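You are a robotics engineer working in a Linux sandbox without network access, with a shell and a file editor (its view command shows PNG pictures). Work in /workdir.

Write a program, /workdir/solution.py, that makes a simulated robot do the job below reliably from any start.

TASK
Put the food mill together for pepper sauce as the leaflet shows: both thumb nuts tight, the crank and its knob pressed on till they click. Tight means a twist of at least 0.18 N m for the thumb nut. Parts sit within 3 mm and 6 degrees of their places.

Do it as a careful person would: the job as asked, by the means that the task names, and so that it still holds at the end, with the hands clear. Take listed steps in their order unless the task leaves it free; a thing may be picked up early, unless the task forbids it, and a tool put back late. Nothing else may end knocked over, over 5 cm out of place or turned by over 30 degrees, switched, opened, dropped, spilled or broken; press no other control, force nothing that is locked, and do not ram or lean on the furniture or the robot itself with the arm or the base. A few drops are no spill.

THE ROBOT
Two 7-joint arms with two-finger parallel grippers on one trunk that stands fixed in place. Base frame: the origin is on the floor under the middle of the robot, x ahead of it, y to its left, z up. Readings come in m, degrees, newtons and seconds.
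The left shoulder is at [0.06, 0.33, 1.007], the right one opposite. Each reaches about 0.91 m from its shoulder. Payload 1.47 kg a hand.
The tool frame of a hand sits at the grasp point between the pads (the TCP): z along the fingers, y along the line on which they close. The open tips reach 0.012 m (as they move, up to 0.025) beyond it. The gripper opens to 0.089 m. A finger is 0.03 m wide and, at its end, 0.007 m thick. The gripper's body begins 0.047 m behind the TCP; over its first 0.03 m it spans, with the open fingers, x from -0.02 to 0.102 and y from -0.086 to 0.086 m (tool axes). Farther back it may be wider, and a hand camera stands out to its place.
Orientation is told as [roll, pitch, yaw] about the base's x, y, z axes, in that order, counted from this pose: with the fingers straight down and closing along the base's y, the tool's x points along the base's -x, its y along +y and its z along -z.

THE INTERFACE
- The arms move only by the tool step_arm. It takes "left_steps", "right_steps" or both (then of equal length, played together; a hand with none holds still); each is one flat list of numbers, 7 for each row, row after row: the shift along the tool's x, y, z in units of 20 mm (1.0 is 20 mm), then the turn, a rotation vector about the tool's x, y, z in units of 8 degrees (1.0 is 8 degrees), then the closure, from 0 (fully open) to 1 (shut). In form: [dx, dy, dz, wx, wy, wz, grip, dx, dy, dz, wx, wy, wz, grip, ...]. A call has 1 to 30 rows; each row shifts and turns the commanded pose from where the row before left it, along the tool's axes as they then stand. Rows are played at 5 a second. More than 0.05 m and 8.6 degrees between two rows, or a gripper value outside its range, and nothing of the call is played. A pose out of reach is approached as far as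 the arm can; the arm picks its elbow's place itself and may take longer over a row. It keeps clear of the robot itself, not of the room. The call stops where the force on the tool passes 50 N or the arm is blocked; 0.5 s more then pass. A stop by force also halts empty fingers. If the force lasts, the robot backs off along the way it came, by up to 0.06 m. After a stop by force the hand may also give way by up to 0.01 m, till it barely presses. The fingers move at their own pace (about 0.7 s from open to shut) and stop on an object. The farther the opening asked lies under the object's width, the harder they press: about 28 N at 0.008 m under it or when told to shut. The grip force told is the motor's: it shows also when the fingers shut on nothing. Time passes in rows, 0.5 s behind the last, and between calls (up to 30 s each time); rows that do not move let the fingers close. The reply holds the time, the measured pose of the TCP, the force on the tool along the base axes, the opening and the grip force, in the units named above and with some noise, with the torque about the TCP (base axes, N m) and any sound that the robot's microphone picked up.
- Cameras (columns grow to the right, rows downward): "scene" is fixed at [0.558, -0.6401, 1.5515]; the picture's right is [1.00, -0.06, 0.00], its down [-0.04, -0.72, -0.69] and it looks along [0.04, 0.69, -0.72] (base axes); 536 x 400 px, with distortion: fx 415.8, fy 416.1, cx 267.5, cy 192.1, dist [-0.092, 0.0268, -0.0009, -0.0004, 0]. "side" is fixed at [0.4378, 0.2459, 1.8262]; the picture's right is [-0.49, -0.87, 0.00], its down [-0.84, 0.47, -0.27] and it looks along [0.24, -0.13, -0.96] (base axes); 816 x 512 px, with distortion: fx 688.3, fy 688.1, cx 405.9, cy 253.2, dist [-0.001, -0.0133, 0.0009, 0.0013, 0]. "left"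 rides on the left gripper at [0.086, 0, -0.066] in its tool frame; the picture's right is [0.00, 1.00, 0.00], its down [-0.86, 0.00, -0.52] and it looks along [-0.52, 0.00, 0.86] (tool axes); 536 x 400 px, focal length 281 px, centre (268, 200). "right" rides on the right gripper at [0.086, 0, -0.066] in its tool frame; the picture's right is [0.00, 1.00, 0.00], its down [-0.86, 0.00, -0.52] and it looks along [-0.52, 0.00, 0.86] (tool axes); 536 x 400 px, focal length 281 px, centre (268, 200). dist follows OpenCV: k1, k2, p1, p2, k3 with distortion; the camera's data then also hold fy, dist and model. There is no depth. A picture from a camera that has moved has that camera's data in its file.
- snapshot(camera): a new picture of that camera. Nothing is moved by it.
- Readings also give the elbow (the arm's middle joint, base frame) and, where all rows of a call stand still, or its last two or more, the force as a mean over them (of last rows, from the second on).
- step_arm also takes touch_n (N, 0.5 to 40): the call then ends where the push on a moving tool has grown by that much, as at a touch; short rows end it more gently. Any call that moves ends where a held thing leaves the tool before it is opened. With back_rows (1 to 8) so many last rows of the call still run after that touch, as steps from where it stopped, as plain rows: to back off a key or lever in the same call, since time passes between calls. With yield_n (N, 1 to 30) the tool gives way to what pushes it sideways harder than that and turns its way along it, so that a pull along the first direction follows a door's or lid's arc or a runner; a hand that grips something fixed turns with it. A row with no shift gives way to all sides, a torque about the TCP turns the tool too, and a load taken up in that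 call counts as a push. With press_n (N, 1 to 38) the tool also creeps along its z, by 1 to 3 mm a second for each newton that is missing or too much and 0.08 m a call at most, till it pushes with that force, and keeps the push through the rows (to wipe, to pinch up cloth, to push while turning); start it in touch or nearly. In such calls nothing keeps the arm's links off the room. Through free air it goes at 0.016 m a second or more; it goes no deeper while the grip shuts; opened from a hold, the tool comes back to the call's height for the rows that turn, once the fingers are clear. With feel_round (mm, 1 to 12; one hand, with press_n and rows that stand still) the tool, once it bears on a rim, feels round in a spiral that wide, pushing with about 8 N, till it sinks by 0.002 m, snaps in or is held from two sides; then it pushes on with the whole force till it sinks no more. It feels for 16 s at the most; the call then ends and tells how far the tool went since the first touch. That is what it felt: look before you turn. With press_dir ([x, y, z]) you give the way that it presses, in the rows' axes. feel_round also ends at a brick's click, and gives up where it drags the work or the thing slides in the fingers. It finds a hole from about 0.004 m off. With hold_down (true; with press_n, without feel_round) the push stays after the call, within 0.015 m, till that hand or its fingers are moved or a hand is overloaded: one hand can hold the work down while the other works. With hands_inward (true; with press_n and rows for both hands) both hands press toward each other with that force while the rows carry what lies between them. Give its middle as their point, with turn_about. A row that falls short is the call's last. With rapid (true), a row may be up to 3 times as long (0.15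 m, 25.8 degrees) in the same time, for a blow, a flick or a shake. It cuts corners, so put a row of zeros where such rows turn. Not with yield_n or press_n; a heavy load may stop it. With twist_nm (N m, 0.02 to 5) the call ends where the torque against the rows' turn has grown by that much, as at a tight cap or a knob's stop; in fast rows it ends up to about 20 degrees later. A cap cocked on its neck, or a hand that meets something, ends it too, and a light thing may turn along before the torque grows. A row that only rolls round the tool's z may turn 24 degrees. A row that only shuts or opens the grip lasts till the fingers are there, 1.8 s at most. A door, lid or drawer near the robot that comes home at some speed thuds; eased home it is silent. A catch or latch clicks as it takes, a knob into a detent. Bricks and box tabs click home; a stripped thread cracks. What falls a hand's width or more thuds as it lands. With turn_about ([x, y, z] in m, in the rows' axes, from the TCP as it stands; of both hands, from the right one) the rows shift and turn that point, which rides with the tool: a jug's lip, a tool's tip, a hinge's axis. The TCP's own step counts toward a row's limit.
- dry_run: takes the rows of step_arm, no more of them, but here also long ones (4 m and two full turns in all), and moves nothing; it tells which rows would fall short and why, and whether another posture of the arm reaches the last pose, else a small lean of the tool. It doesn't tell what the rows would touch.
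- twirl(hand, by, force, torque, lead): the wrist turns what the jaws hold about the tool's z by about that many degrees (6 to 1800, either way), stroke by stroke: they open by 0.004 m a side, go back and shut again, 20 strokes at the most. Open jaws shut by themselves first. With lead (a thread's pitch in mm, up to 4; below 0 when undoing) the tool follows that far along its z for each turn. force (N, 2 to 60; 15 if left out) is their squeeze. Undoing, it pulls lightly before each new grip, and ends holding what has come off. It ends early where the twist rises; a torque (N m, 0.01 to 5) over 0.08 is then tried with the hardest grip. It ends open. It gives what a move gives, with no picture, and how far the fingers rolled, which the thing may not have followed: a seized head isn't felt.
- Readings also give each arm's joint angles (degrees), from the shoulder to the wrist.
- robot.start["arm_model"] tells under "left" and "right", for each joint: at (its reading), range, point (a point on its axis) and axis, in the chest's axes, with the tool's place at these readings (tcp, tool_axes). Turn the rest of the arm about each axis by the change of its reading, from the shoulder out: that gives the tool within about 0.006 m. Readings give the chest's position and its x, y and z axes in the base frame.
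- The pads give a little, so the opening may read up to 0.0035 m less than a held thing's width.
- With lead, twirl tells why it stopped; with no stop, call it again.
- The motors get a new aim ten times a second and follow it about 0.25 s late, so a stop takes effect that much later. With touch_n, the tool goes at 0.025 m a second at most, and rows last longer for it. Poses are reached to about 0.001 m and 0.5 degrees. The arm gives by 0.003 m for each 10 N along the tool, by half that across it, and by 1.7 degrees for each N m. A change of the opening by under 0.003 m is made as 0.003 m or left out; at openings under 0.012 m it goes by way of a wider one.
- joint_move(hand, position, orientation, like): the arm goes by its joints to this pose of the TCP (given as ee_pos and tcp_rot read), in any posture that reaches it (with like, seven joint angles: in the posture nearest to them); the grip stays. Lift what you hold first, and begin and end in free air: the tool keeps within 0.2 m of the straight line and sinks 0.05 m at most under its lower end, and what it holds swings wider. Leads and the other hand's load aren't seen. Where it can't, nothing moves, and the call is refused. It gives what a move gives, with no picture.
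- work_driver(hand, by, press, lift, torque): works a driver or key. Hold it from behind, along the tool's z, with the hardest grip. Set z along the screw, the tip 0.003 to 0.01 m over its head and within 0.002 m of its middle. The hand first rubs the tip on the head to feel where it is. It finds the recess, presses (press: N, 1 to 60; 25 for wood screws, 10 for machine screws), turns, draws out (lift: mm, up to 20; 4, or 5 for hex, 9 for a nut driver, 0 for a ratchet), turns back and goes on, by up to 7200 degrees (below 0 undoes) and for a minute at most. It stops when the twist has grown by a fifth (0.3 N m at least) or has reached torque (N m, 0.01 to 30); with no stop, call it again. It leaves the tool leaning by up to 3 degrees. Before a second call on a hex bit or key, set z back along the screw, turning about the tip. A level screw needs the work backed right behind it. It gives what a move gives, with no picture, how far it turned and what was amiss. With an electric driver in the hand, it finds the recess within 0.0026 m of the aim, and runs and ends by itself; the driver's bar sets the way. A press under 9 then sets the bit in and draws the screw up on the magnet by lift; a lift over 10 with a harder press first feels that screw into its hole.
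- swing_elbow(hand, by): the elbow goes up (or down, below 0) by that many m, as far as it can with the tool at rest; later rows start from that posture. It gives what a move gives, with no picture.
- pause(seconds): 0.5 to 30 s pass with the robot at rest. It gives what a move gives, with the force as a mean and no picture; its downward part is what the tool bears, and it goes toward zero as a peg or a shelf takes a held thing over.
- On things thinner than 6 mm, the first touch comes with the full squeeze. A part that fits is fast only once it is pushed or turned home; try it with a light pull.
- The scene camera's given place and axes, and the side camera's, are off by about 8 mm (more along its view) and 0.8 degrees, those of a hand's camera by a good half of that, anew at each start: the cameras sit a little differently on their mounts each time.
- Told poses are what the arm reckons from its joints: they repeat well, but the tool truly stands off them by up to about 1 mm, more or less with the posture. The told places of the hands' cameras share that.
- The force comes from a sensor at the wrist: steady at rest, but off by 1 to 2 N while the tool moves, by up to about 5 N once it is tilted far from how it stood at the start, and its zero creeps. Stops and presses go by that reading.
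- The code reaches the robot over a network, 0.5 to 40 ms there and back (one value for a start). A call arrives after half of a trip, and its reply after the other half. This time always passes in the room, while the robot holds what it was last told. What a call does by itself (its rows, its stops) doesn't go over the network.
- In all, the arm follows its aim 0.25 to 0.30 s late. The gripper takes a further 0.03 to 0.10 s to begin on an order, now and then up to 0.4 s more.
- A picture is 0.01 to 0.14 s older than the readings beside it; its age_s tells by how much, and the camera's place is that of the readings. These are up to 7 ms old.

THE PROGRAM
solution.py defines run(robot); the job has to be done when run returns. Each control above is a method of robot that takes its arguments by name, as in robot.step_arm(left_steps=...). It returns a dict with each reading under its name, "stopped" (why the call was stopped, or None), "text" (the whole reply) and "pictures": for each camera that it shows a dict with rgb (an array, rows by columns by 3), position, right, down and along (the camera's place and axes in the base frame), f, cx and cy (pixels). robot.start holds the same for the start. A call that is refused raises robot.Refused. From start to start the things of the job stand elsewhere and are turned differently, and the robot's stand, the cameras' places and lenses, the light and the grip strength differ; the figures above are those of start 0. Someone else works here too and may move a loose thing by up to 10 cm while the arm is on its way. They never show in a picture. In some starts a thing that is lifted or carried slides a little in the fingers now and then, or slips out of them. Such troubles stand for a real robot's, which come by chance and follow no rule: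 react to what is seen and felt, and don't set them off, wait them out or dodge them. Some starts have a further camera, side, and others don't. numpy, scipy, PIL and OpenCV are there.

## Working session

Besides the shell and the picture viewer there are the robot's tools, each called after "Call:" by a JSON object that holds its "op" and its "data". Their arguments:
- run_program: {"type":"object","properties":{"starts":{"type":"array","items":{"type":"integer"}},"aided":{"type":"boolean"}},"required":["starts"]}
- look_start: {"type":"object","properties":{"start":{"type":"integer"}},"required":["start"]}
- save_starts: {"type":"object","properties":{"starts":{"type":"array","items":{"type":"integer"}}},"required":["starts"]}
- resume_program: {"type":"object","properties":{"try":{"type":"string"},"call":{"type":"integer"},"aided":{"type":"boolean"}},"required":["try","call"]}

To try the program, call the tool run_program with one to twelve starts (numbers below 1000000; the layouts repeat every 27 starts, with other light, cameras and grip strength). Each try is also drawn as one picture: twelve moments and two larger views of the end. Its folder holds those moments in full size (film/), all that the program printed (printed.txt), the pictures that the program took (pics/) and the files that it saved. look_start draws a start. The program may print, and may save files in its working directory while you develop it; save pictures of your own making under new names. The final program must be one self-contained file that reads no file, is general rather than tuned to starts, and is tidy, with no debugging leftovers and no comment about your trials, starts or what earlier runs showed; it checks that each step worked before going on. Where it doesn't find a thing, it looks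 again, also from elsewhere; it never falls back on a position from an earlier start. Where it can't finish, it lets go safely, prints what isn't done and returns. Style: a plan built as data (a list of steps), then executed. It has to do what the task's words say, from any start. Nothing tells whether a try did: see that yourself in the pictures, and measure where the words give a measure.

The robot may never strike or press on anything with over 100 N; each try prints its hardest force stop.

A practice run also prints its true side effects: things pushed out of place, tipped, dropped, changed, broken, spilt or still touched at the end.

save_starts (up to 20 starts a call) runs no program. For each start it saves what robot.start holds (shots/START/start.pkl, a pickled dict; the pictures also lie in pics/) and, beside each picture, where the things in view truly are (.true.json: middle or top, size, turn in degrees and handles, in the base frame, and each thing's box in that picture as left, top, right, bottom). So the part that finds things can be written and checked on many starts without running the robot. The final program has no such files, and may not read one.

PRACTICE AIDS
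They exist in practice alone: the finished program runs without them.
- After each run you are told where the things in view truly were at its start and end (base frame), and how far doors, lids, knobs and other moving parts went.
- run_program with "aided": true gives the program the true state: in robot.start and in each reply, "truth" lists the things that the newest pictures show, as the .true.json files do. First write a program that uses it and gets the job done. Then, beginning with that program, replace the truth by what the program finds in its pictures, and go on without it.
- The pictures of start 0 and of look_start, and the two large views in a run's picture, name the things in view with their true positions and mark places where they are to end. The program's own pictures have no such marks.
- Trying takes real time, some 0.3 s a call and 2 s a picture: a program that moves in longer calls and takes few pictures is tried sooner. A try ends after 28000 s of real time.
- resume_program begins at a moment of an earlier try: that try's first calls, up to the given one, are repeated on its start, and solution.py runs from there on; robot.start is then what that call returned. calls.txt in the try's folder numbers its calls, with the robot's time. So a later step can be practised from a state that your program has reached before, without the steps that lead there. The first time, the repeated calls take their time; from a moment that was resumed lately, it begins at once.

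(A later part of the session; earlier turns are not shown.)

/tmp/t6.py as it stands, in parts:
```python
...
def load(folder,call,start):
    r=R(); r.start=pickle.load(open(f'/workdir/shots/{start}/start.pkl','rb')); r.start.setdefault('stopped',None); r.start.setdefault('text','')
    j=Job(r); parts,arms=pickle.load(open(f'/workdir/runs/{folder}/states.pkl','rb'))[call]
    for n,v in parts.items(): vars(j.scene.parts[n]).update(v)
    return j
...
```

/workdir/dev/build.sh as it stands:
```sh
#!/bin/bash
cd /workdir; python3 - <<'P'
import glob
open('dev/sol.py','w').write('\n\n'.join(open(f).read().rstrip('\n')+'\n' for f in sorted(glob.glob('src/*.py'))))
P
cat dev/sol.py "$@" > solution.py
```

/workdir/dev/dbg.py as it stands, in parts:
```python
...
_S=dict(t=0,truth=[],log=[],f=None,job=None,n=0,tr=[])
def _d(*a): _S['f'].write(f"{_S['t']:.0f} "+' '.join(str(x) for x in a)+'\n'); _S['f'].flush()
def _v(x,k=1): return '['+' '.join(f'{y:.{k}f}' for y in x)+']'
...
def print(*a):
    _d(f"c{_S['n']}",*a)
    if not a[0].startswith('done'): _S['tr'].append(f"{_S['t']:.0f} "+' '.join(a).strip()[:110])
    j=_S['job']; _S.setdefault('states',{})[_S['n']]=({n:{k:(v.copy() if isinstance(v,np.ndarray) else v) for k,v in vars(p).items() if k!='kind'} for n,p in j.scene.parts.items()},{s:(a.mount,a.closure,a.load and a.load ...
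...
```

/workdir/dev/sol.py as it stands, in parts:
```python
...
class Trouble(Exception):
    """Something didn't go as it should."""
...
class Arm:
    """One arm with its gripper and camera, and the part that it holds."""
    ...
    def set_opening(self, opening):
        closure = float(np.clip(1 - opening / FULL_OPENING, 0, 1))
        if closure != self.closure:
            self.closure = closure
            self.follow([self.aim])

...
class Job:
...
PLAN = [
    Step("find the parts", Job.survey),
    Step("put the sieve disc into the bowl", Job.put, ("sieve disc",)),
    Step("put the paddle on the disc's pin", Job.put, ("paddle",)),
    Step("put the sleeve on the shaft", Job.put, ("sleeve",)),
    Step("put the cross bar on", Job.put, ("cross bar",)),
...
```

Call:
{"op": "run_program", "data": {"starts": [4,43,44,45,46,47,48,49,50,51,52,53], "aided": true}}

```text
start 4: the program ran to its end; ended at 544 s after 343 calls; force stops 0; side effects: none; picture: runs/024_start4/film.png
truly, at the start (base frame, m): food mill bowl middle [0.705, 0.099, 0.815], turned -95.0 degrees; sieve disc middle [0.575, 0.291, 0.751], turned -178.0 degrees; mill paddle middle [0.812, 0.302, 0.799], turned -99.0 degrees; spacer sleeve middle [0.66, 0.332, 0.751], turned -163.0 degrees; cross bar middle [0.688, -0.076, 0.748], turned 7.0 degrees; thumb nut middle [0.54, -0.079, 0.748], turned -157.0 degrees; thumb nut middle [0.586, -0.151, 0.748], turned 147.0 degrees; mill crank middle [0.767, -0.21, 0.751], turned -88.0 degrees; crank knob middle [0.665, -0.15, 0.759], turned -160.0 degrees
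truly, at the end (base frame, m): food mill bowl middle [0.703, 0.098, 0.815], turned -98.0 degrees; sieve disc middle [0.655, 0.104, 0.811], turned 179.0 degrees; mill paddle middle [0.655, 0.105, 0.861], turned -98.0 degrees; spacer sleeve middle [0.655, 0.104, 0.858], turned -167.0 degrees; cross bar middle [0.655, 0.104, 0.879], turned 82.0 degrees; thumb nut middle [0.667, 0.2, 0.889], turned -128.0 degrees; thumb nut middle [0.641, 0.01, 0.889], turned 162.0 degrees; mill crank middle [0.651, 0.074, 0.915], turned -98.0 degrees; crank knob middle [0.647, 0.041, 0.929], turned -159.0 degrees; gift box left front ear middle [0.57, -0.551, 0.741], turned to -0.0 degrees (shut 90.0, open 0.0); rubber bung middle [0.618, 0.549, 0.753], turned 180.0 degrees; gift box left inner wall middle [0.649, -0.479, 0.741], turned to -0.0 degrees (shut 90.0, open 0.0); gift box left wall top middle [0.649, -0.51, 0.741], turned to -0.0 degrees (shut 90.0, open 0.0); gift box left outer wall middle [0.649, -0.541, 0.741], turned to -0.0 degrees (shut 90.0, open 0.0); jar lid middle [0.598, 0.659, 0.757], turned 180.0 degrees; airlock cap middle [0.713, 0.564, 0.748], turned 180.0 degrees
truly, parts that move: gift box left front ear turns from 90 (shut) to 0 (open) degrees: -0 at the start, -0 to -0 on the way, -0 at the end; gift box left inner wall turns from 90 (shut) to 0 (open) degrees: -0 at the start, -0 to -0 on the way, -0 at the end; gift box left wall top turns from 90 (shut) to 0 (open) degrees: -0 at the start, -0 to -0 on the way, -0 at the end; gift box left outer wall turns from 90 (shut) to 0 (open) degrees: -0 at the start, -0 to -0 on the way, -0 at the end; gift box front wall turns from 90 (shut) to 0 (open) degrees: 0 at the start, 0 to 0 on the way, 0 at the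 end; gift box left back ear turns from 90 (shut) to 0 (open) degrees: 0 at the start, 0 to 0 on the way, 0 at the end; gift box left lid wing turns from 90 (shut) to 0 (open) degrees: 0 at the start, 0 to 0 on the way, 0 at the end
419 trouble: the crank slipped out of the fingers
544 The food mill is put together. cpu 86s

start 43: the program ran to its end; ended at 577 s after 373 calls; force stops 0; side effects: none; picture: runs/024_start43/film.png
truly, at the start (base frame, m): food mill bowl middle [0.689, 0.098, 0.815], turned -81.0 degrees; sieve disc middle [0.576, 0.306, 0.751], turned 179.0 degrees; mill paddle middle [0.758, 0.319, 0.799], turned -73.0 degrees; spacer sleeve middle [0.69, 0.429, 0.751], turned 177.0 degrees; cross bar middle [0.706, -0.075, 0.748], turned -1.0 degrees; thumb nut middle [0.563, -0.143, 0.748], turned 156.0 degrees; thumb nut middle [0.694, -0.26, 0.748], turned 170.0 degrees; mill crank middle [0.649, -0.162, 0.751], turned -74.0 degrees; crank knob middle [0.815, -0.173, 0.759], turned 150.0 degrees
truly, at the end (base frame, m): food mill bowl middle [0.689, 0.099, 0.815], turned -80.0 degrees; sieve disc middle [0.641, 0.091, 0.811], turned 180.0 degrees; mill paddle middle [0.64, 0.091, 0.861], turned -76.0 degrees; spacer sleeve middle [0.641, 0.092, 0.858], turned 163.0 degrees; cross bar middle [0.641, 0.09, 0.879], turned 101.0 degrees; thumb nut middle [0.623, 0.185, 0.889], turned -170.0 degrees; thumb nut middle [0.657, -0.004, 0.889], turned -160.0 degrees; mill crank middle [0.646, 0.061, 0.915], turned -79.0 degrees; crank knob middle [0.652, 0.028, 0.929], turned 149.0 degrees; rubber bung middle [0.618, 0.549, 0.753], turned 180.0 degrees; gift box left front ear middle [0.57, -0.551, 0.741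], turned to -0.0 degrees (shut 90.0, open 0.0); gift box left inner wall middle [0.649, -0.479, 0.741], turned to -0.0 degrees (shut 90.0, open 0.0); gift box left wall top middle [0.649, -0.51, 0.741], turned to -0.0 degrees (shut 90.0, open 0.0); gift box left outer wall middle [0.649, -0.541, 0.741], turned to -0.0 degrees (shut 90.0, open 0.0); jar lid middle [0.598, 0.659, 0.757], turned 180.0 degrees; airlock cap middle [0.713, 0.564, 0.748], turned 180.0 degrees
truly, parts that move: gift box left front ear turns from 90 (shut) to 0 (open) degrees: -0 at the start, -0 to -0 on the way, -0 at the end; gift box left inner wall turns from 90 (shut) to 0 (open) degrees: -0 at the start, -0 to -0 on the way, -0 at the end; gift box left wall top turns from 90 (shut) to 0 (open) degrees: -0 at the start, -0 to -0 on the way, -0 at the end; gift box left outer wall turns from 90 (shut) to 0 (open) degrees: -0 at the start, -0 to -0 on the way, -0 at the end; gift box front wall turns from 90 (shut) to 0 (open) degrees: 0 at the start, 0 to 0 on the way, 0 at the end; gift box left back ear turns from 90 (shut) to 0 (open) degrees: 0 at the start, 0 to 0 on the way, 0 at the end; gift box left lid wing turns from 90 (shut) to 0 (open) degrees: 0 at the start, 0 to 0 on the way, 0 at the end
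144 trouble: the cross bar slipped out of the fingers
198 trouble: the right arm doesn't reach its aim
577 The food mill is put together. cpu 74s

start 44: the program ran to its end; ended at 605 s after 381 calls; force stops 0; side effects: none; picture: runs/024_start44/film.png
truly, at the start (base frame, m): food mill bowl middle [0.745, 0.093, 0.815], turned -90.0 degrees; sieve disc middle [0.594, 0.283, 0.751], turned 178.0 degrees; mill paddle middle [0.76, 0.295, 0.799], turned -107.0 degrees; spacer sleeve middle [0.749, 0.405, 0.751], turned 151.0 degrees; cross bar middle [0.7, -0.056, 0.748], turned 0.0 degrees; thumb nut middle [0.543, -0.09, 0.748], turned 171.0 degrees; thumb nut middle [0.551, -0.225, 0.748], turned 167.0 degrees; mill crank middle [0.649, -0.206, 0.751], turned -94.0 degrees; crank knob middle [0.73, -0.143, 0.759], turned 163.0 degrees
truly, at the end (base frame, m): food mill bowl middle [0.743, 0.093, 0.815], turned -90.0 degrees; sieve disc middle [0.695, 0.093, 0.811], turned 178.0 degrees; mill paddle middle [0.695, 0.094, 0.861], turned -89.0 degrees; spacer sleeve middle [0.695, 0.093, 0.858], turned 152.0 degrees; cross bar middle [0.694, 0.093, 0.879], turned -90.0 degrees; thumb nut middle [0.695, 0.19, 0.889], turned -159.0 degrees; thumb nut middle [0.693, -0.002, 0.889], turned 165.0 degrees; mill crank middle [0.695, 0.063, 0.915], turned -89.0 degrees; crank knob middle [0.696, 0.03, 0.929], turned 163.0 degrees; gift box left front ear middle [0.57, -0.551, 0.741], turned to -0.0 degrees (shut 90.0, open 0.0); rubber bung middle [0.618, 0.549, 0.753], turned 180.0 degrees; gift box left inner wall middle [0.649, -0.479, 0.741], turned to -0.0 degrees (shut 90.0, open 0.0); gift box left wall top middle [0.649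, -0.51, 0.741], turned to -0.0 degrees (shut 90.0, open 0.0); gift box left outer wall middle [0.649, -0.541, 0.741], turned to -0.0 degrees (shut 90.0, open 0.0); jar lid middle [0.598, 0.659, 0.757], turned 180.0 degrees; airlock cap middle [0.713, 0.564, 0.748], turned 180.0 degrees
truly, parts that move: gift box left front ear turns from 90 (shut) to 0 (open) degrees: -0 at the start, -0 to -0 on the way, -0 at the end; gift box left inner wall turns from 90 (shut) to 0 (open) degrees: -0 at the start, -0 to -0 on the way, -0 at the end; gift box left wall top turns from 90 (shut) to 0 (open) degrees: -0 at the start, -0 to -0 on the way, -0 at the end; gift box left outer wall turns from 90 (shut) to 0 (open) degrees: -0 at the start, -0 to -0 on the way, -0 at the end; gift box front wall turns from 90 (shut) to 0 (open) degrees: 0 at the start, 0 to 0 on the way, 0 at the end; gift box left back ear turns from 90 (shut) to 0 (open) degrees: 0 at the start, 0 to 0 on the way, 0 at the end
606 The food mill is put together. cpu 60s

start 45: the program ran to its end; ended at 619 s after 373 calls; force stops 0; side effects: none; picture: runs/024_start45/film.png
truly, at the start (base frame, m): food mill bowl middle [0.705, 0.097, 0.815], turned -81.0 degrees; sieve disc middle [0.595, 0.294, 0.751], turned -180.0 degrees; mill paddle middle [0.757, 0.314, 0.799], turned -100.0 degrees; spacer sleeve middle [0.65, 0.406, 0.751], turned -157.0 degrees; cross bar middle [0.644, -0.082, 0.748], turned 0.0 degrees; thumb nut middle [0.547, -0.13, 0.748], turned -173.0 degrees; thumb nut middle [0.578, -0.228, 0.748], turned 164.0 degrees; mill crank middle [0.657, -0.168, 0.751], turned -84.0 degrees; crank knob middle [0.78, -0.137, 0.759], turned -163.0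 degrees
truly, at the end (base frame, m): food mill bowl middle [0.705, 0.093, 0.815], turned -83.0 degrees; sieve disc middle [0.658, 0.087, 0.811], turned 178.0 degrees; mill paddle middle [0.658, 0.087, 0.861], turned -83.0 degrees; spacer sleeve middle [0.658, 0.087, 0.858], turned -159.0 degrees; cross bar middle [0.657, 0.087, 0.879], turned -83.0 degrees; thumb nut middle [0.644, 0.182, 0.889], turned -144.0 degrees; thumb nut middle [0.669, -0.008, 0.889], turned 179.0 degrees; mill crank middle [0.661, 0.057, 0.915], turned -83.0 degrees; crank knob middle [0.665, 0.024, 0.929], turned -162.0 degrees; gift box left front ear middle [0.571, -0.55, 0.741], turned to -0.0 degrees (shut 90.0, open 0.0); rubber bung middle [0.618, 0.549, 0.753], turned -180.0 degrees; gift box left inner wall middle [0.649, -0.479, 0.741], turned to -0.0 degrees (shut 90.0, open 0.0); gift box left wall top middle [0.649, -0.51, 0.741], turned to -0.0 degrees (shut 90.0, open 0.0); gift box left outer wall middle [0.649, -0.541, 0.741], turned to -0.0 degrees (shut 90.0, open 0.0); jar lid middle [0.598, 0.659, 0.757], turned -180.0 degrees; airlock cap middle [0.713, 0.564, 0.748], turned 180.0 degrees
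truly, parts that move: gift box left front ear turns from 90 (shut) to 0 (open) degrees: -0 at the start, -0 to -0 on the way, -0 at the end; gift box left inner wall turns from 90 (shut) to 0 (open) degrees: -0 at the start, -0 to -0 on the way, -0 at the end; gift box left wall top turns from 90 (shut) to 0 (open) degrees: -0 at the start, -0 to -0 on the way, -0 at the end; gift box left outer wall turns from 90 (shut) to 0 (open) degrees: -0 at the start, -0 to -0 on the way, -0 at the end; gift box front wall turns from 90 (shut) to 0 (open) degrees: 0 at the start, 0 to 0 on the way, 0 at the end; gift box left back ear turns from 90 (shut) to 0 (open) degrees: 0 at the start, 0 to 0 on the way, 0 at the end
82 trouble: the paddle isn't where it was
619 The food mill is put together. cpu 75s

start 46: the program ran to its end; ended at 570 s after 354 calls; force stops 0; side effects: none; picture: runs/024_start46/film.png
truly, at the start (base frame, m): food mill bowl middle [0.712, 0.096, 0.815], turned -83.0 degrees; sieve disc middle [0.576, 0.34, 0.751], turned 179.0 degrees; mill paddle middle [0.75, 0.307, 0.799], turned -71.0 degrees; spacer sleeve middle [0.699, 0.402, 0.751], turned 150.0 degrees; cross bar middle [0.634, -0.078, 0.748], turned -4.0 degrees; thumb nut middle [0.642, -0.138, 0.748], turned -173.0 degrees; thumb nut middle [0.569, -0.169, 0.748], turned 170.0 degrees; mill crank middle [0.651, -0.215, 0.751], turned -63.0 degrees; crank knob middle [0.772, -0.186, 0.759], turned 162.0 degrees
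truly, at the end (base frame, m): food mill bowl middle [0.712, 0.093, 0.815], turned -85.0 degrees; sieve disc middle [0.664, 0.089, 0.811], turned 177.0 degrees; mill paddle middle [0.664, 0.089, 0.861], turned -84.0 degrees; spacer sleeve middle [0.665, 0.089, 0.858], turned 158.0 degrees; cross bar middle [0.664, 0.088, 0.879], turned -84.0 degrees; thumb nut middle [0.672, -0.007, 0.889], turned -171.0 degrees; thumb nut middle [0.654, 0.184, 0.889], turned -153.0 degrees; mill crank middle [0.667, 0.059, 0.915], turned -84.0 degrees; crank knob middle [0.67, 0.025, 0.929], turned 162.0 degrees; gift box left front ear middle [0.57, -0.551, 0.741], turned to -0.0 degrees (shut 90.0, open 0.0); rubber bung middle [0.618, 0.549, 0.753], turned 180.0 degrees; gift box left inner wall middle [0.649, -0.479, 0.741], turned to -0.0 degrees (shut 90.0, open 0.0); gift box left wall top middle [0.649, -0.51, 0.741], turned to -0.0 degrees (shut 90.0, open 0.0); gift box left outer wall middle [0.649, -0.541, 0.741], turned to -0.0 degrees (shut 90.0, open 0.0); jar lid middle [0.598, 0.659, 0.757], turned 180.0 degrees; airlock cap middle [0.713, 0.564, 0.748], turned 180.0 degrees
truly, parts that move: gift box left front ear turns from 90 (shut) to 0 (open) degrees: -0 at the start, -0 to -0 on the way, -0 at the end; gift box left inner wall turns from 90 (shut) to 0 (open) degrees: -0 at the start, -0 to -0 on the way, -0 at the end; gift box left wall top turns from 90 (shut) to 0 (open) degrees: -0 at the start, -0 to -0 on the way, -0 at the end; gift box left outer wall turns from 90 (shut) to 0 (open) degrees: -0 at the start, -0 to -0 on the way, -0 at the end; gift box front wall turns from 90 (shut) to 0 (open) degrees: 0 at the start, 0 to 0 on the way, 0 at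 the end; gift box left back ear turns from 90 (shut) to 0 (open) degrees: 0 at the start, 0 to 0 on the way, 0 at the end; gift box left lid wing turns from 90 (shut) to 0 (open) degrees: 0 at the start, 0 to 0 on the way, 0 at the end
570 The food mill is put together. cpu 60s

start 47: the program ran to its end; ended at 540 s after 349 calls; force stops 0; side effects: none; picture: runs/024_start47/film.png
truly, at the start (base frame, m): food mill bowl middle [0.706, 0.107, 0.815], turned -86.0 degrees; sieve disc middle [0.595, 0.294, 0.751], turned -180.0 degrees; mill paddle middle [0.788, 0.292, 0.799], turned -91.0 degrees; spacer sleeve middle [0.689, 0.299, 0.751], turned 179.0 degrees; cross bar middle [0.693, -0.077, 0.748], turned 2.0 degrees; thumb nut middle [0.534, -0.055, 0.748], turned 176.0 degrees; thumb nut middle [0.565, -0.169, 0.748], turned 170.0 degrees; mill crank middle [0.64, -0.191, 0.751], turned -119.0 degrees; crank knob middle [0.754, -0.161, 0.759], turned -169.0 degrees
truly, at the end (base frame, m): food mill bowl middle [0.702, 0.111, 0.815], turned -87.0 degrees; sieve disc middle [0.655, 0.109, 0.811], turned 179.0 degrees; mill paddle middle [0.654, 0.109, 0.861], turned -88.0 degrees; spacer sleeve middle [0.655, 0.109, 0.858], turned 177.0 degrees; cross bar middle [0.654, 0.109, 0.879], turned -87.0 degrees; thumb nut middle [0.648, 0.205, 0.889], turned -155.0 degrees; thumb nut middle [0.658, 0.013, 0.889], turned -163.0 degrees; mill crank middle [0.656, 0.079, 0.915], turned -87.0 degrees; crank knob middle [0.658, 0.046, 0.929], turned -169.0 degrees; rubber bung middle [0.618, 0.549, 0.753], turned -180.0 degrees; gift box left front ear middle [0.571, -0.55, 0.741], turned to -0.0 degrees (shut 90.0, open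 0.0); gift box left inner wall middle [0.649, -0.479, 0.741], turned to -0.0 degrees (shut 90.0, open 0.0); gift box left wall top middle [0.649, -0.51, 0.741], turned to -0.0 degrees (shut 90.0, open 0.0); gift box left outer wall middle [0.649, -0.541, 0.741], turned to -0.0 degrees (shut 90.0, open 0.0); jar lid middle [0.598, 0.659, 0.757], turned -180.0 degrees; airlock cap middle [0.713, 0.564, 0.748], turned 180.0 degrees
truly, parts that move: gift box left front ear turns from 90 (shut) to 0 (open) degrees: -0 at the start, -0 to -0 on the way, -0 at the end; gift box left inner wall turns from 90 (shut) to 0 (open) degrees: -0 at the start, -0 to -0 on the way, -0 at the end; gift box left wall top turns from 90 (shut) to 0 (open) degrees: -0 at the start, -0 to -0 on the way, -0 at the end; gift box left outer wall turns from 90 (shut) to 0 (open) degrees: -0 at the start, -0 to -0 on the way, -0 at the end; gift box front wall turns from 90 (shut) to 0 (open) degrees: 0 at the start, 0 to 0 on the way, 0 at the end; gift box left back ear turns from 90 (shut) to 0 (open) degrees: 0 at the start, 0 to 0 on the way, 0 at the end
155 trouble: the left nut isn't where it was
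540 The food mill is put together. cpu 72s

start 48: the program ran to its end; ended at 596 s after 357 calls; force stops 0; side effects: none; picture: runs/024_start48/film.png
truly, at the start (base frame, m): food mill bowl middle [0.729, 0.104, 0.815], turned -91.0 degrees; sieve disc middle [0.583, 0.289, 0.751], turned -173.0 degrees; mill paddle middle [0.743, 0.299, 0.799], turned -95.0 degrees; spacer sleeve middle [0.782, 0.395, 0.751], turned -162.0 degrees; cross bar middle [0.634, -0.072, 0.748], turned 3.0 degrees; thumb nut middle [0.572, -0.133, 0.748], turned -161.0 degrees; thumb nut middle [0.573, -0.193, 0.748], turned 167.0 degrees; mill crank middle [0.658, -0.207, 0.751], turned -82.0 degrees; crank knob middle [0.748, -0.15, 0.759], turned 165.0 degrees
truly, at the end (base frame, m): food mill bowl middle [0.727, 0.105, 0.815], turned -92.0 degrees; sieve disc middle [0.678, 0.107, 0.811], turned -173.0 degrees; mill paddle middle [0.678, 0.107, 0.861], turned -92.0 degrees; spacer sleeve middle [0.679, 0.107, 0.858], turned -164.0 degrees; cross bar middle [0.678, 0.107, 0.879], turned -92.0 degrees; thumb nut middle [0.681, 0.203, 0.889], turned -148.0 degrees; thumb nut middle [0.673, 0.011, 0.889], turned -172.0 degrees; mill crank middle [0.677, 0.076, 0.915], turned -92.0 degrees; crank knob middle [0.676, 0.043, 0.929], turned 165.0 degrees; rubber bung middle [0.618, 0.549, 0.753], turned -180.0 degrees; gift box left front ear middle [0.571, -0.55, 0.741], turned to -0.0 degrees (shut 90.0, open 0.0); gift box left inner wall middle [0.649, -0.479, 0.741], turned to -0.0 degrees (shut 90.0, open 0.0); gift box left wall top middle [0.649, -0.51, 0.741], turned to -0.0 degrees (shut 90.0, open 0.0); gift box left outer wall middle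 [0.649, -0.541, 0.741], turned to -0.0 degrees (shut 90.0, open 0.0); jar lid middle [0.598, 0.659, 0.757], turned -180.0 degrees; airlock cap middle [0.713, 0.564, 0.748], turned 180.0 degrees
truly, parts that move: gift box left front ear turns from 90 (shut) to 0 (open) degrees: -0 at the start, -0 to -0 on the way, -0 at the end; gift box left inner wall turns from 90 (shut) to 0 (open) degrees: -0 at the start, -0 to -0 on the way, -0 at the end; gift box left wall top turns from 90 (shut) to 0 (open) degrees: -0 at the start, -0 to -0 on the way, -0 at the end; gift box left outer wall turns from 90 (shut) to 0 (open) degrees: -0 at the start, -0 to -0 on the way, -0 at the end; gift box front wall turns from 90 (shut) to 0 (open) degrees: 0 at the start, 0 to 0 on the way, 0 at the end; gift box left back ear turns from 90 (shut) to 0 (open) degrees: 0 at the start, 0 to 0 on the way, 0 at the end
596 The food mill is put together. cpu 60s

start 49: the program ran to its end; ended at 612 s after 381 calls; force stops 0; side effects: none; picture: runs/024_start49/film.png
truly, at the start (base frame, m): food mill bowl middle [0.779, 0.081, 0.815], turned -90.0 degrees; sieve disc middle [0.571, 0.308, 0.751], turned 174.0 degrees; mill paddle middle [0.752, 0.323, 0.799], turned -104.0 degrees; spacer sleeve middle [0.625, 0.412, 0.751], turned -161.0 degrees; cross bar middle [0.628, -0.079, 0.748], turned -1.0 degrees; thumb nut middle [0.553, -0.127, 0.748], turned -172.0 degrees; thumb nut middle [0.637, -0.273, 0.748], turned -155.0 degrees; mill crank middle [0.617, -0.188, 0.751], turned -96.0 degrees; crank knob middle [0.751, -0.143, 0.759], turned 180.0 degrees
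truly, at the end (base frame, m): food mill bowl middle [0.777, 0.075, 0.815], turned -89.0 degrees; sieve disc middle [0.728, 0.074, 0.811], turned 175.0 degrees; mill paddle middle [0.728, 0.074, 0.861], turned -88.0 degrees; spacer sleeve middle [0.728, 0.075, 0.858], turned -175.0 degrees; cross bar middle [0.728, 0.073, 0.879], turned -88.0 degrees; thumb nut middle [0.725, 0.169, 0.889], turned -139.0 degrees; thumb nut middle [0.73, -0.023, 0.889], turned -108.0 degrees; mill crank middle [0.729, 0.043, 0.915], turned -89.0 degrees; crank knob middle [0.729, 0.01, 0.929], turned -166.0 degrees; gift box left front ear middle [0.571, -0.55, 0.741], turned to -0.0 degrees (shut 90.0, open 0.0); rubber bung middle [0.618, 0.549, 0.753], turned -180.0 degrees; gift box left inner wall middle [0.649, -0.479, 0.741], turned to -0.0 degrees (shut 90.0, open 0.0); gift box left wall top middle [0.649, -0.51, 0.741], turned to -0.0 degrees (shut 90.0, open 0.0); gift box left outer wall middle [0.649, -0.541, 0.741], turned to -0.0 degrees (shut 90.0, open 0.0); jar lid middle [0.598, 0.659, 0.757], turned -180.0 degrees; airlock cap middle [0.713, 0.564, 0.748], turned 180.0 degrees
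truly, parts that move: gift box left front ear turns from 90 (shut) to 0 (open) degrees: -0 at the start, -0 to -0 on the way, -0 at the end; gift box left inner wall turns from 90 (shut) to 0 (open) degrees: -0 at the start, -0 to -0 on the way, -0 at the end; gift box left wall top turns from 90 (shut) to 0 (open) degrees: -0 at the start, -0 to -0 on the way, -0 at the end; gift box left outer wall turns from 90 (shut) to 0 (open) degrees: -0 at the start, -0 to -0 on the way, -0 at the end; gift box front wall turns from 90 (shut) to 0 (open) degrees: 0 at the start, 0 to 0 on the way, 0 at the end; gift box left back ear turns from 90 (shut) to 0 (open) degrees: 0 at the start, 0 to 0 on the way, 0 at the end; gift box left lid wing turns from 90 (shut) to 0 (open) degrees: 0 at the start, 0 to 0 on the way, 0 at the end
612 The food mill is put together. cpu 61s

start 50: the program ran to its end; ended at 633 s after 376 calls; force stops 0; side effects: none; picture: runs/024_start50/film.png
truly, at the start (base frame, m): food mill bowl middle [0.71, 0.1, 0.815], turned -83.0 degrees; sieve disc middle [0.573, 0.305, 0.751], turned 175.0 degrees; mill paddle middle [0.775, 0.32, 0.799], turned -113.0 degrees; spacer sleeve middle [0.587, 0.399, 0.751], turned -156.0 degrees; cross bar middle [0.649, -0.079, 0.748], turned 2.0 degrees; thumb nut middle [0.56, -0.128, 0.748], turned -164.0 degrees; thumb nut middle [0.672, -0.221, 0.748], turned 160.0 degrees; mill crank middle [0.612, -0.186, 0.751], turned -93.0 degrees; crank knob middle [0.77, -0.131, 0.759], turned -159.0 degrees
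truly, at the end (base frame, m): food mill bowl middle [0.71, 0.097, 0.815], turned -83.0 degrees; sieve disc middle [0.662, 0.092, 0.811], turned 147.0 degrees; mill paddle middle [0.662, 0.093, 0.861], turned -82.0 degrees; spacer sleeve middle [0.662, 0.093, 0.858], turned -157.0 degrees; cross bar middle [0.662, 0.092, 0.879], turned -84.0 degrees; thumb nut middle [0.65, 0.187, 0.889], turned -128.0 degrees; thumb nut middle [0.672, -0.004, 0.889], turned 172.0 degrees; mill crank middle [0.666, 0.062, 0.915], turned -83.0 degrees; crank knob middle [0.67, 0.029, 0.929], turned -159.0 degrees; rubber bung middle [0.618, 0.549, 0.753], turned 180.0 degrees; gift box left front ear middle [0.57, -0.551, 0.741], turned to -0.0 degrees (shut 90.0, open 0.0); gift box left inner wall middle [0.649, -0.479, 0.741], turned to -0.0 degrees (shut 90.0, open 0.0); gift box left wall top middle [0.649, -0.51, 0.741], turned to -0.0 degrees (shut 90.0, open 0.0); gift box left outer wall middle [0.649, -0.541, 0.741], turned to -0.0 degrees (shut 90.0, open 0.0); jar lid middle [0.598, 0.659, 0.757], turned 180.0 degrees; airlock cap middle [0.713, 0.564, 0.748], turned 180.0 degrees
truly, parts that move: gift box left front ear turns from 90 (shut) to 0 (open) degrees: -0 at the start, -0 to -0 on the way, -0 at the end; gift box left inner wall turns from 90 (shut) to 0 (open) degrees: -0 at the start, -0 to -0 on the way, -0 at the end; gift box left wall top turns from 90 (shut) to 0 (open) degrees: -0 at the start, -0 to -0 on the way, -0 at the end; gift box left outer wall turns from 90 (shut) to 0 (open) degrees: -0 at the start, -0 to -0 on the way, -0 at the end; gift box front wall turns from 90 (shut) to 0 (open) degrees: 0 at the start, 0 to 0 on the way, 0 at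 the end; gift box left back ear turns from 90 (shut) to 0 (open) degrees: 0 at the start, 0 to 0 on the way, 0 at the end; gift box left lid wing turns from 90 (shut) to 0 (open) degrees: 0 at the start, 0 to 0 on the way, 0 at the end
85 trouble: the bowl isn't where it was
633 The food mill is put together. cpu 68s

start 51: the program ran to its end; ended at 727 s after 426 calls; force stops 0; side effects: none; picture: runs/024_start51/film.png
truly, at the start (base frame, m): food mill bowl middle [0.788, 0.101, 0.815], turned -91.0 degrees; sieve disc middle [0.578, 0.311, 0.751], turned -176.0 degrees; mill paddle middle [0.755, 0.302, 0.799], turned -111.0 degrees; spacer sleeve middle [0.656, 0.409, 0.751], turned 175.0 degrees; cross bar middle [0.645, -0.068, 0.748], turned -2.0 degrees; thumb nut middle [0.536, -0.144, 0.748], turned -162.0 degrees; thumb nut middle [0.566, -0.216, 0.748], turned 167.0 degrees; mill crank middle [0.626, -0.196, 0.751], turned -68.0 degrees; crank knob middle [0.729, -0.185, 0.759], turned -179.0 degrees
truly, at the end (base frame, m): food mill bowl middle [0.775, 0.094, 0.815], turned -91.0 degrees; sieve disc middle [0.727, 0.094, 0.811], turned 144.0 degrees; mill paddle middle [0.726, 0.095, 0.861], turned -91.0 degrees; spacer sleeve middle [0.726, 0.095, 0.858], turned 160.0 degrees; cross bar middle [0.727, 0.094, 0.879], turned -91.0 degrees; thumb nut middle [0.727, 0.191, 0.889], turned -129.0 degrees; thumb nut middle [0.724, -0.001, 0.889], turned -163.0 degrees; mill crank middle [0.726, 0.064, 0.915], turned -90.0 degrees; crank knob middle [0.726, 0.031, 0.929], turned -179.0 degrees; rubber bung middle [0.618, 0.549, 0.753], turned 180.0 degrees; gift box left front ear middle [0.57, -0.551, 0.741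], turned to -0.0 degrees (shut 90.0, open 0.0); gift box left inner wall middle [0.649, -0.479, 0.741], turned to -0.0 degrees (shut 90.0, open 0.0); gift box left wall top middle [0.649, -0.51, 0.741], turned to -0.0 degrees (shut 90.0, open 0.0); gift box left outer wall middle [0.649, -0.541, 0.741], turned to -0.0 degrees (shut 90.0, open 0.0); jar lid middle [0.598, 0.659, 0.757], turned 180.0 degrees; airlock cap middle [0.713, 0.564, 0.748], turned 180.0 degrees
truly, parts that move: gift box left front ear turns from 90 (shut) to 0 (open) degrees: -0 at the start, -0 to -0 on the way, -0 at the end; gift box left inner wall turns from 90 (shut) to 0 (open) degrees: -0 at the start, -0 to -0 on the way, -0 at the end; gift box left wall top turns from 90 (shut) to 0 (open) degrees: -0 at the start, -0 to -0 on the way, -0 at the end; gift box left outer wall turns from 90 (shut) to 0 (open) degrees: -0 at the start, -0 to -0 on the way, -0 at the end; gift box front wall turns from 90 (shut) to 0 (open) degrees: 0 at the start, 0 to 0 on the way, 0 at the end; gift box left back ear turns from 90 (shut) to 0 (open) degrees: 0 at the start, 0 to 0 on the way, 0 at the end; gift box left lid wing turns from 90 (shut) to 0 (open) degrees: 0 at the start, 0 to 0 on the way, 0 at the end
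80 trouble: the bowl isn't where it was
727 The food mill is put together. cpu 68s

start 52: the program ran to its end; ended at 618 s after 378 calls; force stops 0; side effects: none; picture: runs/024_start52/film.png
truly, at the start (base frame, m): food mill bowl middle [0.726, 0.094, 0.815], turned -85.0 degrees; sieve disc middle [0.57, 0.287, 0.751], turned -179.0 degrees; mill paddle middle [0.757, 0.314, 0.799], turned -86.0 degrees; spacer sleeve middle [0.65, 0.311, 0.751], turned -165.0 degrees; cross bar middle [0.702, -0.058, 0.748], turned 0.0 degrees; thumb nut middle [0.614, -0.181, 0.748], turned 177.0 degrees; thumb nut middle [0.561, -0.16, 0.748], turned -167.0 degrees; mill crank middle [0.766, -0.195, 0.751], turned -68.0 degrees; crank knob middle [0.704, -0.127, 0.759], turned -178.0 degrees
truly, at the end (base frame, m): food mill bowl middle [0.728, 0.085, 0.815], turned -86.0 degrees; sieve disc middle [0.679, 0.082, 0.811], turned 179.0 degrees; mill paddle middle [0.679, 0.082, 0.861], turned -87.0 degrees; spacer sleeve middle [0.68, 0.082, 0.858], turned -167.0 degrees; cross bar middle [0.679, 0.081, 0.879], turned -86.0 degrees; thumb nut middle [0.685, -0.014, 0.889], turned -168.0 degrees; thumb nut middle [0.673, 0.178, 0.889], turned -137.0 degrees; mill crank middle [0.681, 0.051, 0.915], turned -87.0 degrees; crank knob middle [0.683, 0.018, 0.929], turned -178.0 degrees; gift box left front ear middle [0.571, -0.55, 0.741], turned to -0.0 degrees (shut 90.0, open 0.0); rubber bung middle [0.618, 0.549, 0.753], turned -180.0 degrees; gift box left inner wall middle [0.649, -0.479, 0.741], turned to -0.0 degrees (shut 90.0, open 0.0); gift box left wall top middle [0.649, -0.51, 0.741], turned to -0.0 degrees (shut 90.0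, open 0.0); gift box left outer wall middle [0.649, -0.541, 0.741], turned to -0.0 degrees (shut 90.0, open 0.0); jar lid middle [0.598, 0.659, 0.757], turned -180.0 degrees; airlock cap middle [0.713, 0.564, 0.748], turned 180.0 degrees
truly, parts that move: gift box left front ear turns from 90 (shut) to 0 (open) degrees: -0 at the start, -0 to -0 on the way, -0 at the end; gift box left inner wall turns from 90 (shut) to 0 (open) degrees: -0 at the start, -0 to -0 on the way, -0 at the end; gift box left wall top turns from 90 (shut) to 0 (open) degrees: -0 at the start, -0 to -0 on the way, -0 at the end; gift box left outer wall turns from 90 (shut) to 0 (open) degrees: -0 at the start, -0 to -0 on the way, -0 at the end; gift box front wall turns from 90 (shut) to 0 (open) degrees: 0 at the start, 0 to 0 on the way, 0 at the end; gift box left back ear turns from 90 (shut) to 0 (open) degrees: 0 at the start, 0 to 0 on the way, 0 at the end
58 trouble: the sieve disc needs another grip
146 trouble: the cross bar slipped out of the fingers
618 The food mill is put together. cpu 67s

start 53: the program ran to its end; ended at 539 s after 345 calls; force stops 0; side effects: none; picture: runs/024_start53/film.png
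truly, at the start (base frame, m): food mill bowl middle [0.719, 0.098, 0.815], turned -96.0 degrees; sieve disc middle [0.595, 0.294, 0.751], turned 180.0 degrees; mill paddle middle [0.79, 0.335, 0.799], turned -97.0 degrees; spacer sleeve middle [0.6, 0.401, 0.751], turned -149.0 degrees; cross bar middle [0.629, -0.067, 0.748], turned -1.0 degrees; thumb nut middle [0.697, -0.218, 0.748], turned 152.0 degrees; thumb nut middle [0.546, -0.125, 0.748], turned -170.0 degrees; mill crank middle [0.636, -0.146, 0.751], turned -81.0 degrees; crank knob middle [0.754, -0.173, 0.759], turned 174.0 degrees
truly, at the end (base frame, m): food mill bowl middle [0.715, 0.095, 0.815], turned -97.0 degrees; sieve disc middle [0.667, 0.1, 0.811], turned 180.0 degrees; mill paddle middle [0.668, 0.1, 0.861], turned -97.0 degrees; spacer sleeve middle [0.668, 0.1, 0.858], turned -150.0 degrees; cross bar middle [0.667, 0.1, 0.879], turned -97.0 degrees; thumb nut middle [0.655, 0.006, 0.889], turned -173.0 degrees; thumb nut middle [0.679, 0.196, 0.889], turned -141.0 degrees; mill crank middle [0.664, 0.07, 0.915], turned -97.0 degrees; crank knob middle [0.66, 0.037, 0.929], turned 175.0 degrees; gift box left front ear middle [0.57, -0.551, 0.741], turned to -0.0 degrees (shut 90.0, open 0.0); rubber bung middle [0.618, 0.549, 0.753], turned 180.0 degrees; gift box left inner wall middle [0.649, -0.479, 0.741], turned to -0.0 degrees (shut 90.0, open 0.0); gift box left wall top middle [0.649, -0.51, 0.741], turned to -0.0 degrees (shut 90.0, open 0.0); gift box left outer wall middle [0.649, -0.541, 0.741], turned to -0.0 degrees (shut 90.0, open 0.0); jar lid middle [0.598, 0.659, 0.757], turned 180.0 degrees; airlock cap middle [0.713, 0.564, 0.748], turned 180.0 degrees
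truly, parts that move: gift box left front ear turns from 90 (shut) to 0 (open) degrees: -0 at the start, -0 to -0 on the way, -0 at the end; gift box left inner wall turns from 90 (shut) to 0 (open) degrees: -0 at the start, -0 to -0 on the way, -0 at the end; gift box left wall top turns from 90 (shut) to 0 (open) degrees: -0 at the start, -0 to -0 on the way, -0 at the end; gift box left outer wall turns from 90 (shut) to 0 (open) degrees: -0 at the start, -0 to -0 on the way, -0 at the end; gift box front wall turns from 90 (shut) to 0 (open) degrees: 0 at the start, 0 to 0 on the way, 0 at the end; gift box left back ear turns from 90 (shut) to 0 (open) degrees: 0 at the start, 0 to 0 on the way, 0 at the end; gift box left lid wing turns from 90 (shut) to 0 (open) degrees: 0 at the start, 0 to 0 on the way, 0 at the end; gift box lid turns from 90 (shut) to 0 (open) degrees: -0 at the start, -0 to -0 on the way, -0 at the end
289 trouble: the right nut isn't where it was
538 The food mill is put together. cpu 71s
```

```bash
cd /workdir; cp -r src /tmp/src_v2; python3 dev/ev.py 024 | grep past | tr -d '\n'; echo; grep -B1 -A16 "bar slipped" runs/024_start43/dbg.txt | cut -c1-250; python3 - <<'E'
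import glob,re,numpy as np
J={'l':[],'r':[]}
for f in sorted(glob.glob('/workdir/runs/024_*/joints.txt')):
    n=0
    for l in open(f):
        n+=' joint ' in l; J[l.split()[2]].append([float(x) for x in re.findall(r'\[(.*?)\]',l)[2].split()])
    print(f.split('/')[-2],n,end='; ')
for k,v in J.items(): print('\n',k,np.min(v,0),np.max(v,0))
E
cat runs/024_*/dbg.txt | grep "out of reach" | cut -c1-230 | head
```

```text
    past seat l:14 r:15    past seat l:12 r:15    past seat l:15 r:15    past seat l:14 r:15    past seat l:14 r:14    past seat l:15 r:15    past seat l:15 r:13    past seat l:12 r:15    past seat l:15 r:16    past seat l:12 r:15    past seat l:14 r:15    past seat l:13 r:15
144   c73 r {} [735.0 -76.8 831.9] F [0.1 -0.3 0.1] Mz 0.0 w 0.0 21.2 stopped in row 4 (right hand): the held thing left the tool
144 c73   trouble: the cross bar slipped out of the fingers
163   v25 spot cross bar q0.92/1.00 e[0.7 0.1 0.4] a-0.2 6.1s
163 take cross bar right tilt20>20 az-4>99 from[709 -77 740] to[640 89 871] lean0>0 cost7.6
178   v26 track_loose cross bar q0.90/0.76 e[0.6 -0.1 0.2] a-0.2 2.1s
183   c96 r {'touch_n': 6} [736.2 -79.5 770.2] F [0.0 0.0 0.3] Mz 0.01 w 0.0401 0.0
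190   v27 track_held cross bar q0.89/0.48 e[0.4 0.3 -1.0] a0.2 lean7.5/7 0.2s
190   v27 track_mill bowl q0.76/0.43 e[-0.9 -0.4 -0.8] a0.3 0.2s
191   c100 r {} [634.3 117.5 963.3] F [0.6 0.1 -0.8] Mz 0.02 w 0.0259 27.9 right hand out of reach, approached as far as the arm can: row 1 (row 1: the arm is stretched; short by 0.004 m and 4.0 degrees)
192   c101 r {} [633.2 117.3 961.7] F [0.1 0.1 -0.4] Mz 0.0 w 0.0259 27.1 right hand out of reach, approached as far as the arm can: row 1 (row 1: the arm is stretched; short by 0.004 m and 3.0 degrees)
192   c102 r {} [633.2 117.3 961.7] F [0.0 0.0 -0.4] Mz 0.0 w 0.0259 28.4 right hand out of reach, approached as far as the arm can: row 1 (row 1: the arm is stretched; short by 0.004 m and 3.0 degrees)
192   v28 track_held cross bar q0.90/0.48 e[0.7 -0.0 -0.7] a0.5 lean3.0/3 0.2s
192   v28 track_mill bowl q0.76/0.47 e[-0.7 -0.6 -0.9] a0.4 0.2s
194   c104 r {} [632.1 116.2 960.7] F [0.2 0.3 -0.2] Mz 0.0 w 0.0259 27.5 right hand out of reach, approached as far as the arm can: row 1 (row 1: the arm is stretched; short by 0.004 m and 3.0 degrees)
194   c105 r {} [632.6 117.3 960.6] F [-0.1 -0.2 -0.4] Mz 0.0 w 0.0259 27.3 right hand out of reach, approached as far as the arm can: row 1 (row 1: the arm is stretched; short by 0.005 m and 2.0 degrees)
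195   c106 r {} [632.1 116.5 959.5] F [0.1 0.2 -0.3] Mz 0.01 w 0.0259 27.4 right hand out of reach, approached as far as the arm can: row 1 (row 1: the arm is stretched; short by 0.004 m and 2.0 degrees)
195   v29 track_held cross bar q0.91/0.48 e[0.2 0.1 -1.4] a-0.0 lean2.0/2 0.1s
195   v29 track_mill bowl q0.75/0.47 e[-1.0 -0.3 -0.9] a0.3 0.2s
024_start4 2; 024_start43 2; 024_start44 2; 024_start45 2; 024_start46 2; 024_start47 2; 024_start48 2; 024_start49 2; 024_start50 2; 024_start51 2; 024_start52 2; 024_start53 2; 
 l [ -24.  -15.  -21.   39.  -38.   12. -114.] [ 48.  66.  54. 132.  17.  88. 122.]

 r [ -36.  -17.  -33.   21.  -39.   13. -109.] [ 45.  65.  49. 133.  39.  90. 123.]
191   c100 r {} [634.3 117.5 963.3] F [0.6 0.1 -0.8] Mz 0.02 w 0.0259 27.9 right hand out of reach, approached as far as the arm can: row 1 (row 1: the arm is stretched; short by 0.004 m and 4.0 degrees)
192   c101 r {} [633.2 117.3 961.7] F [0.1 0.1 -0.4] Mz 0.0 w 0.0259 27.1 right hand out of reach, approached as far as the arm can: row 1 (row 1: the arm is stretched; short by 0.004 m and 3.0 degrees)
192   c102 r {} [633.2 117.3 961.7] F [0.0 0.0 -0.4] Mz 0.0 w 0.0259 28.4 right hand out of reach, approached as far as the arm can: row 1 (row 1: the arm is stretched; short by 0.004 m and 3.0 degrees)
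194   c104 r {} [632.1 116.2 960.7] F [0.2 0.3 -0.2] Mz 0.0 w 0.0259 27.5 right hand out of reach, approached as far as the arm can: row 1 (row 1: the arm is stretched; short by 0.004 m and 3.0 degrees)
194   c105 r {} [632.6 117.3 960.6] F [-0.1 -0.2 -0.4] Mz 0.0 w 0.0259 27.3 right hand out of reach, approached as far as the arm can: row 1 (row 1: the arm is stretched; short by 0.005 m and 2.0 degrees)
195   c106 r {} [632.1 116.5 959.5] F [0.1 0.2 -0.3] Mz 0.01 w 0.0259 27.4 right hand out of reach, approached as far as the arm can: row 1 (row 1: the arm is stretched; short by 0.004 m and 2.0 degrees)
196   c108 r {} [631.9 116.6 959.8] F [0.2 0.1 -0.3] Mz 0.0 w 0.0259 27.8 right hand out of reach, approached as far as the arm can: row 1 (row 1: the arm is stretched; short by 0.005 m and 2.0 degrees)
197   c109 r {} [630.8 116.7 959.2] F [0.1 0.1 -0.3] Mz 0.0 w 0.0259 27.5 right hand out of reach, approached as far as the arm can: row 1 (row 1: the arm is stretched; short by 0.005 m and 2.0 degrees)
198   c110 r {} [630.8 116.7 959.3] F [0.1 0.1 -0.3] Mz 0.0 w 0.0259 27.7 right hand out of reach, approached as far as the arm can: row 1 (row 1: the arm is stretched; short by 0.006 m and 1.0 degrees)
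```

```bash
cd /workdir && cat > dev/drop2.py <<'E'


# ======== recovery test: let parts go on their way
_LEFT=dict(_DROPS); _rng=np.random.default_rng()
_take1=Job.take
def _take2(self,part,c):
    _take1(self,part,c); _S['fresh']=not c.detour
Job.take=_take2
_follow0=Arm.follow
def _follow(self,poses,**o):
    if self.load and _S.pop('fresh',0) and _LEFT.get(self.load.name,0)>0 and len(poses)>6:
        _LEFT[self.load.name]-=1; part=self.load
        _follow0(self,poses[:_rng.integers(3,min(len(poses),18))]); self.load=None; self.set_opening(part.kind.width+.006)
        _d('RELEASED',part.name,_v(part.pose[:3,3]*1000,0)); self.load=part; self.set_opening(0)
        raise Trouble('still held')
    return _follow0(self,poses,**o)
Arm.follow=_follow
PLAN[:]=[s for s in PLAN[:_LAST] if s.action is not Job.tighten]+[PLAN[-1]]
ATTEMPTS=9
E
printf "_DROPS={'sieve disc':2,'paddle':3,'cross bar':3}; _LAST=5\n" > /tmp/d.py; bash dev/build.sh dev/dbg.py /tmp/d.py dev/drop2.py && python3 -c "import solution"
```

```text
(no output)
```

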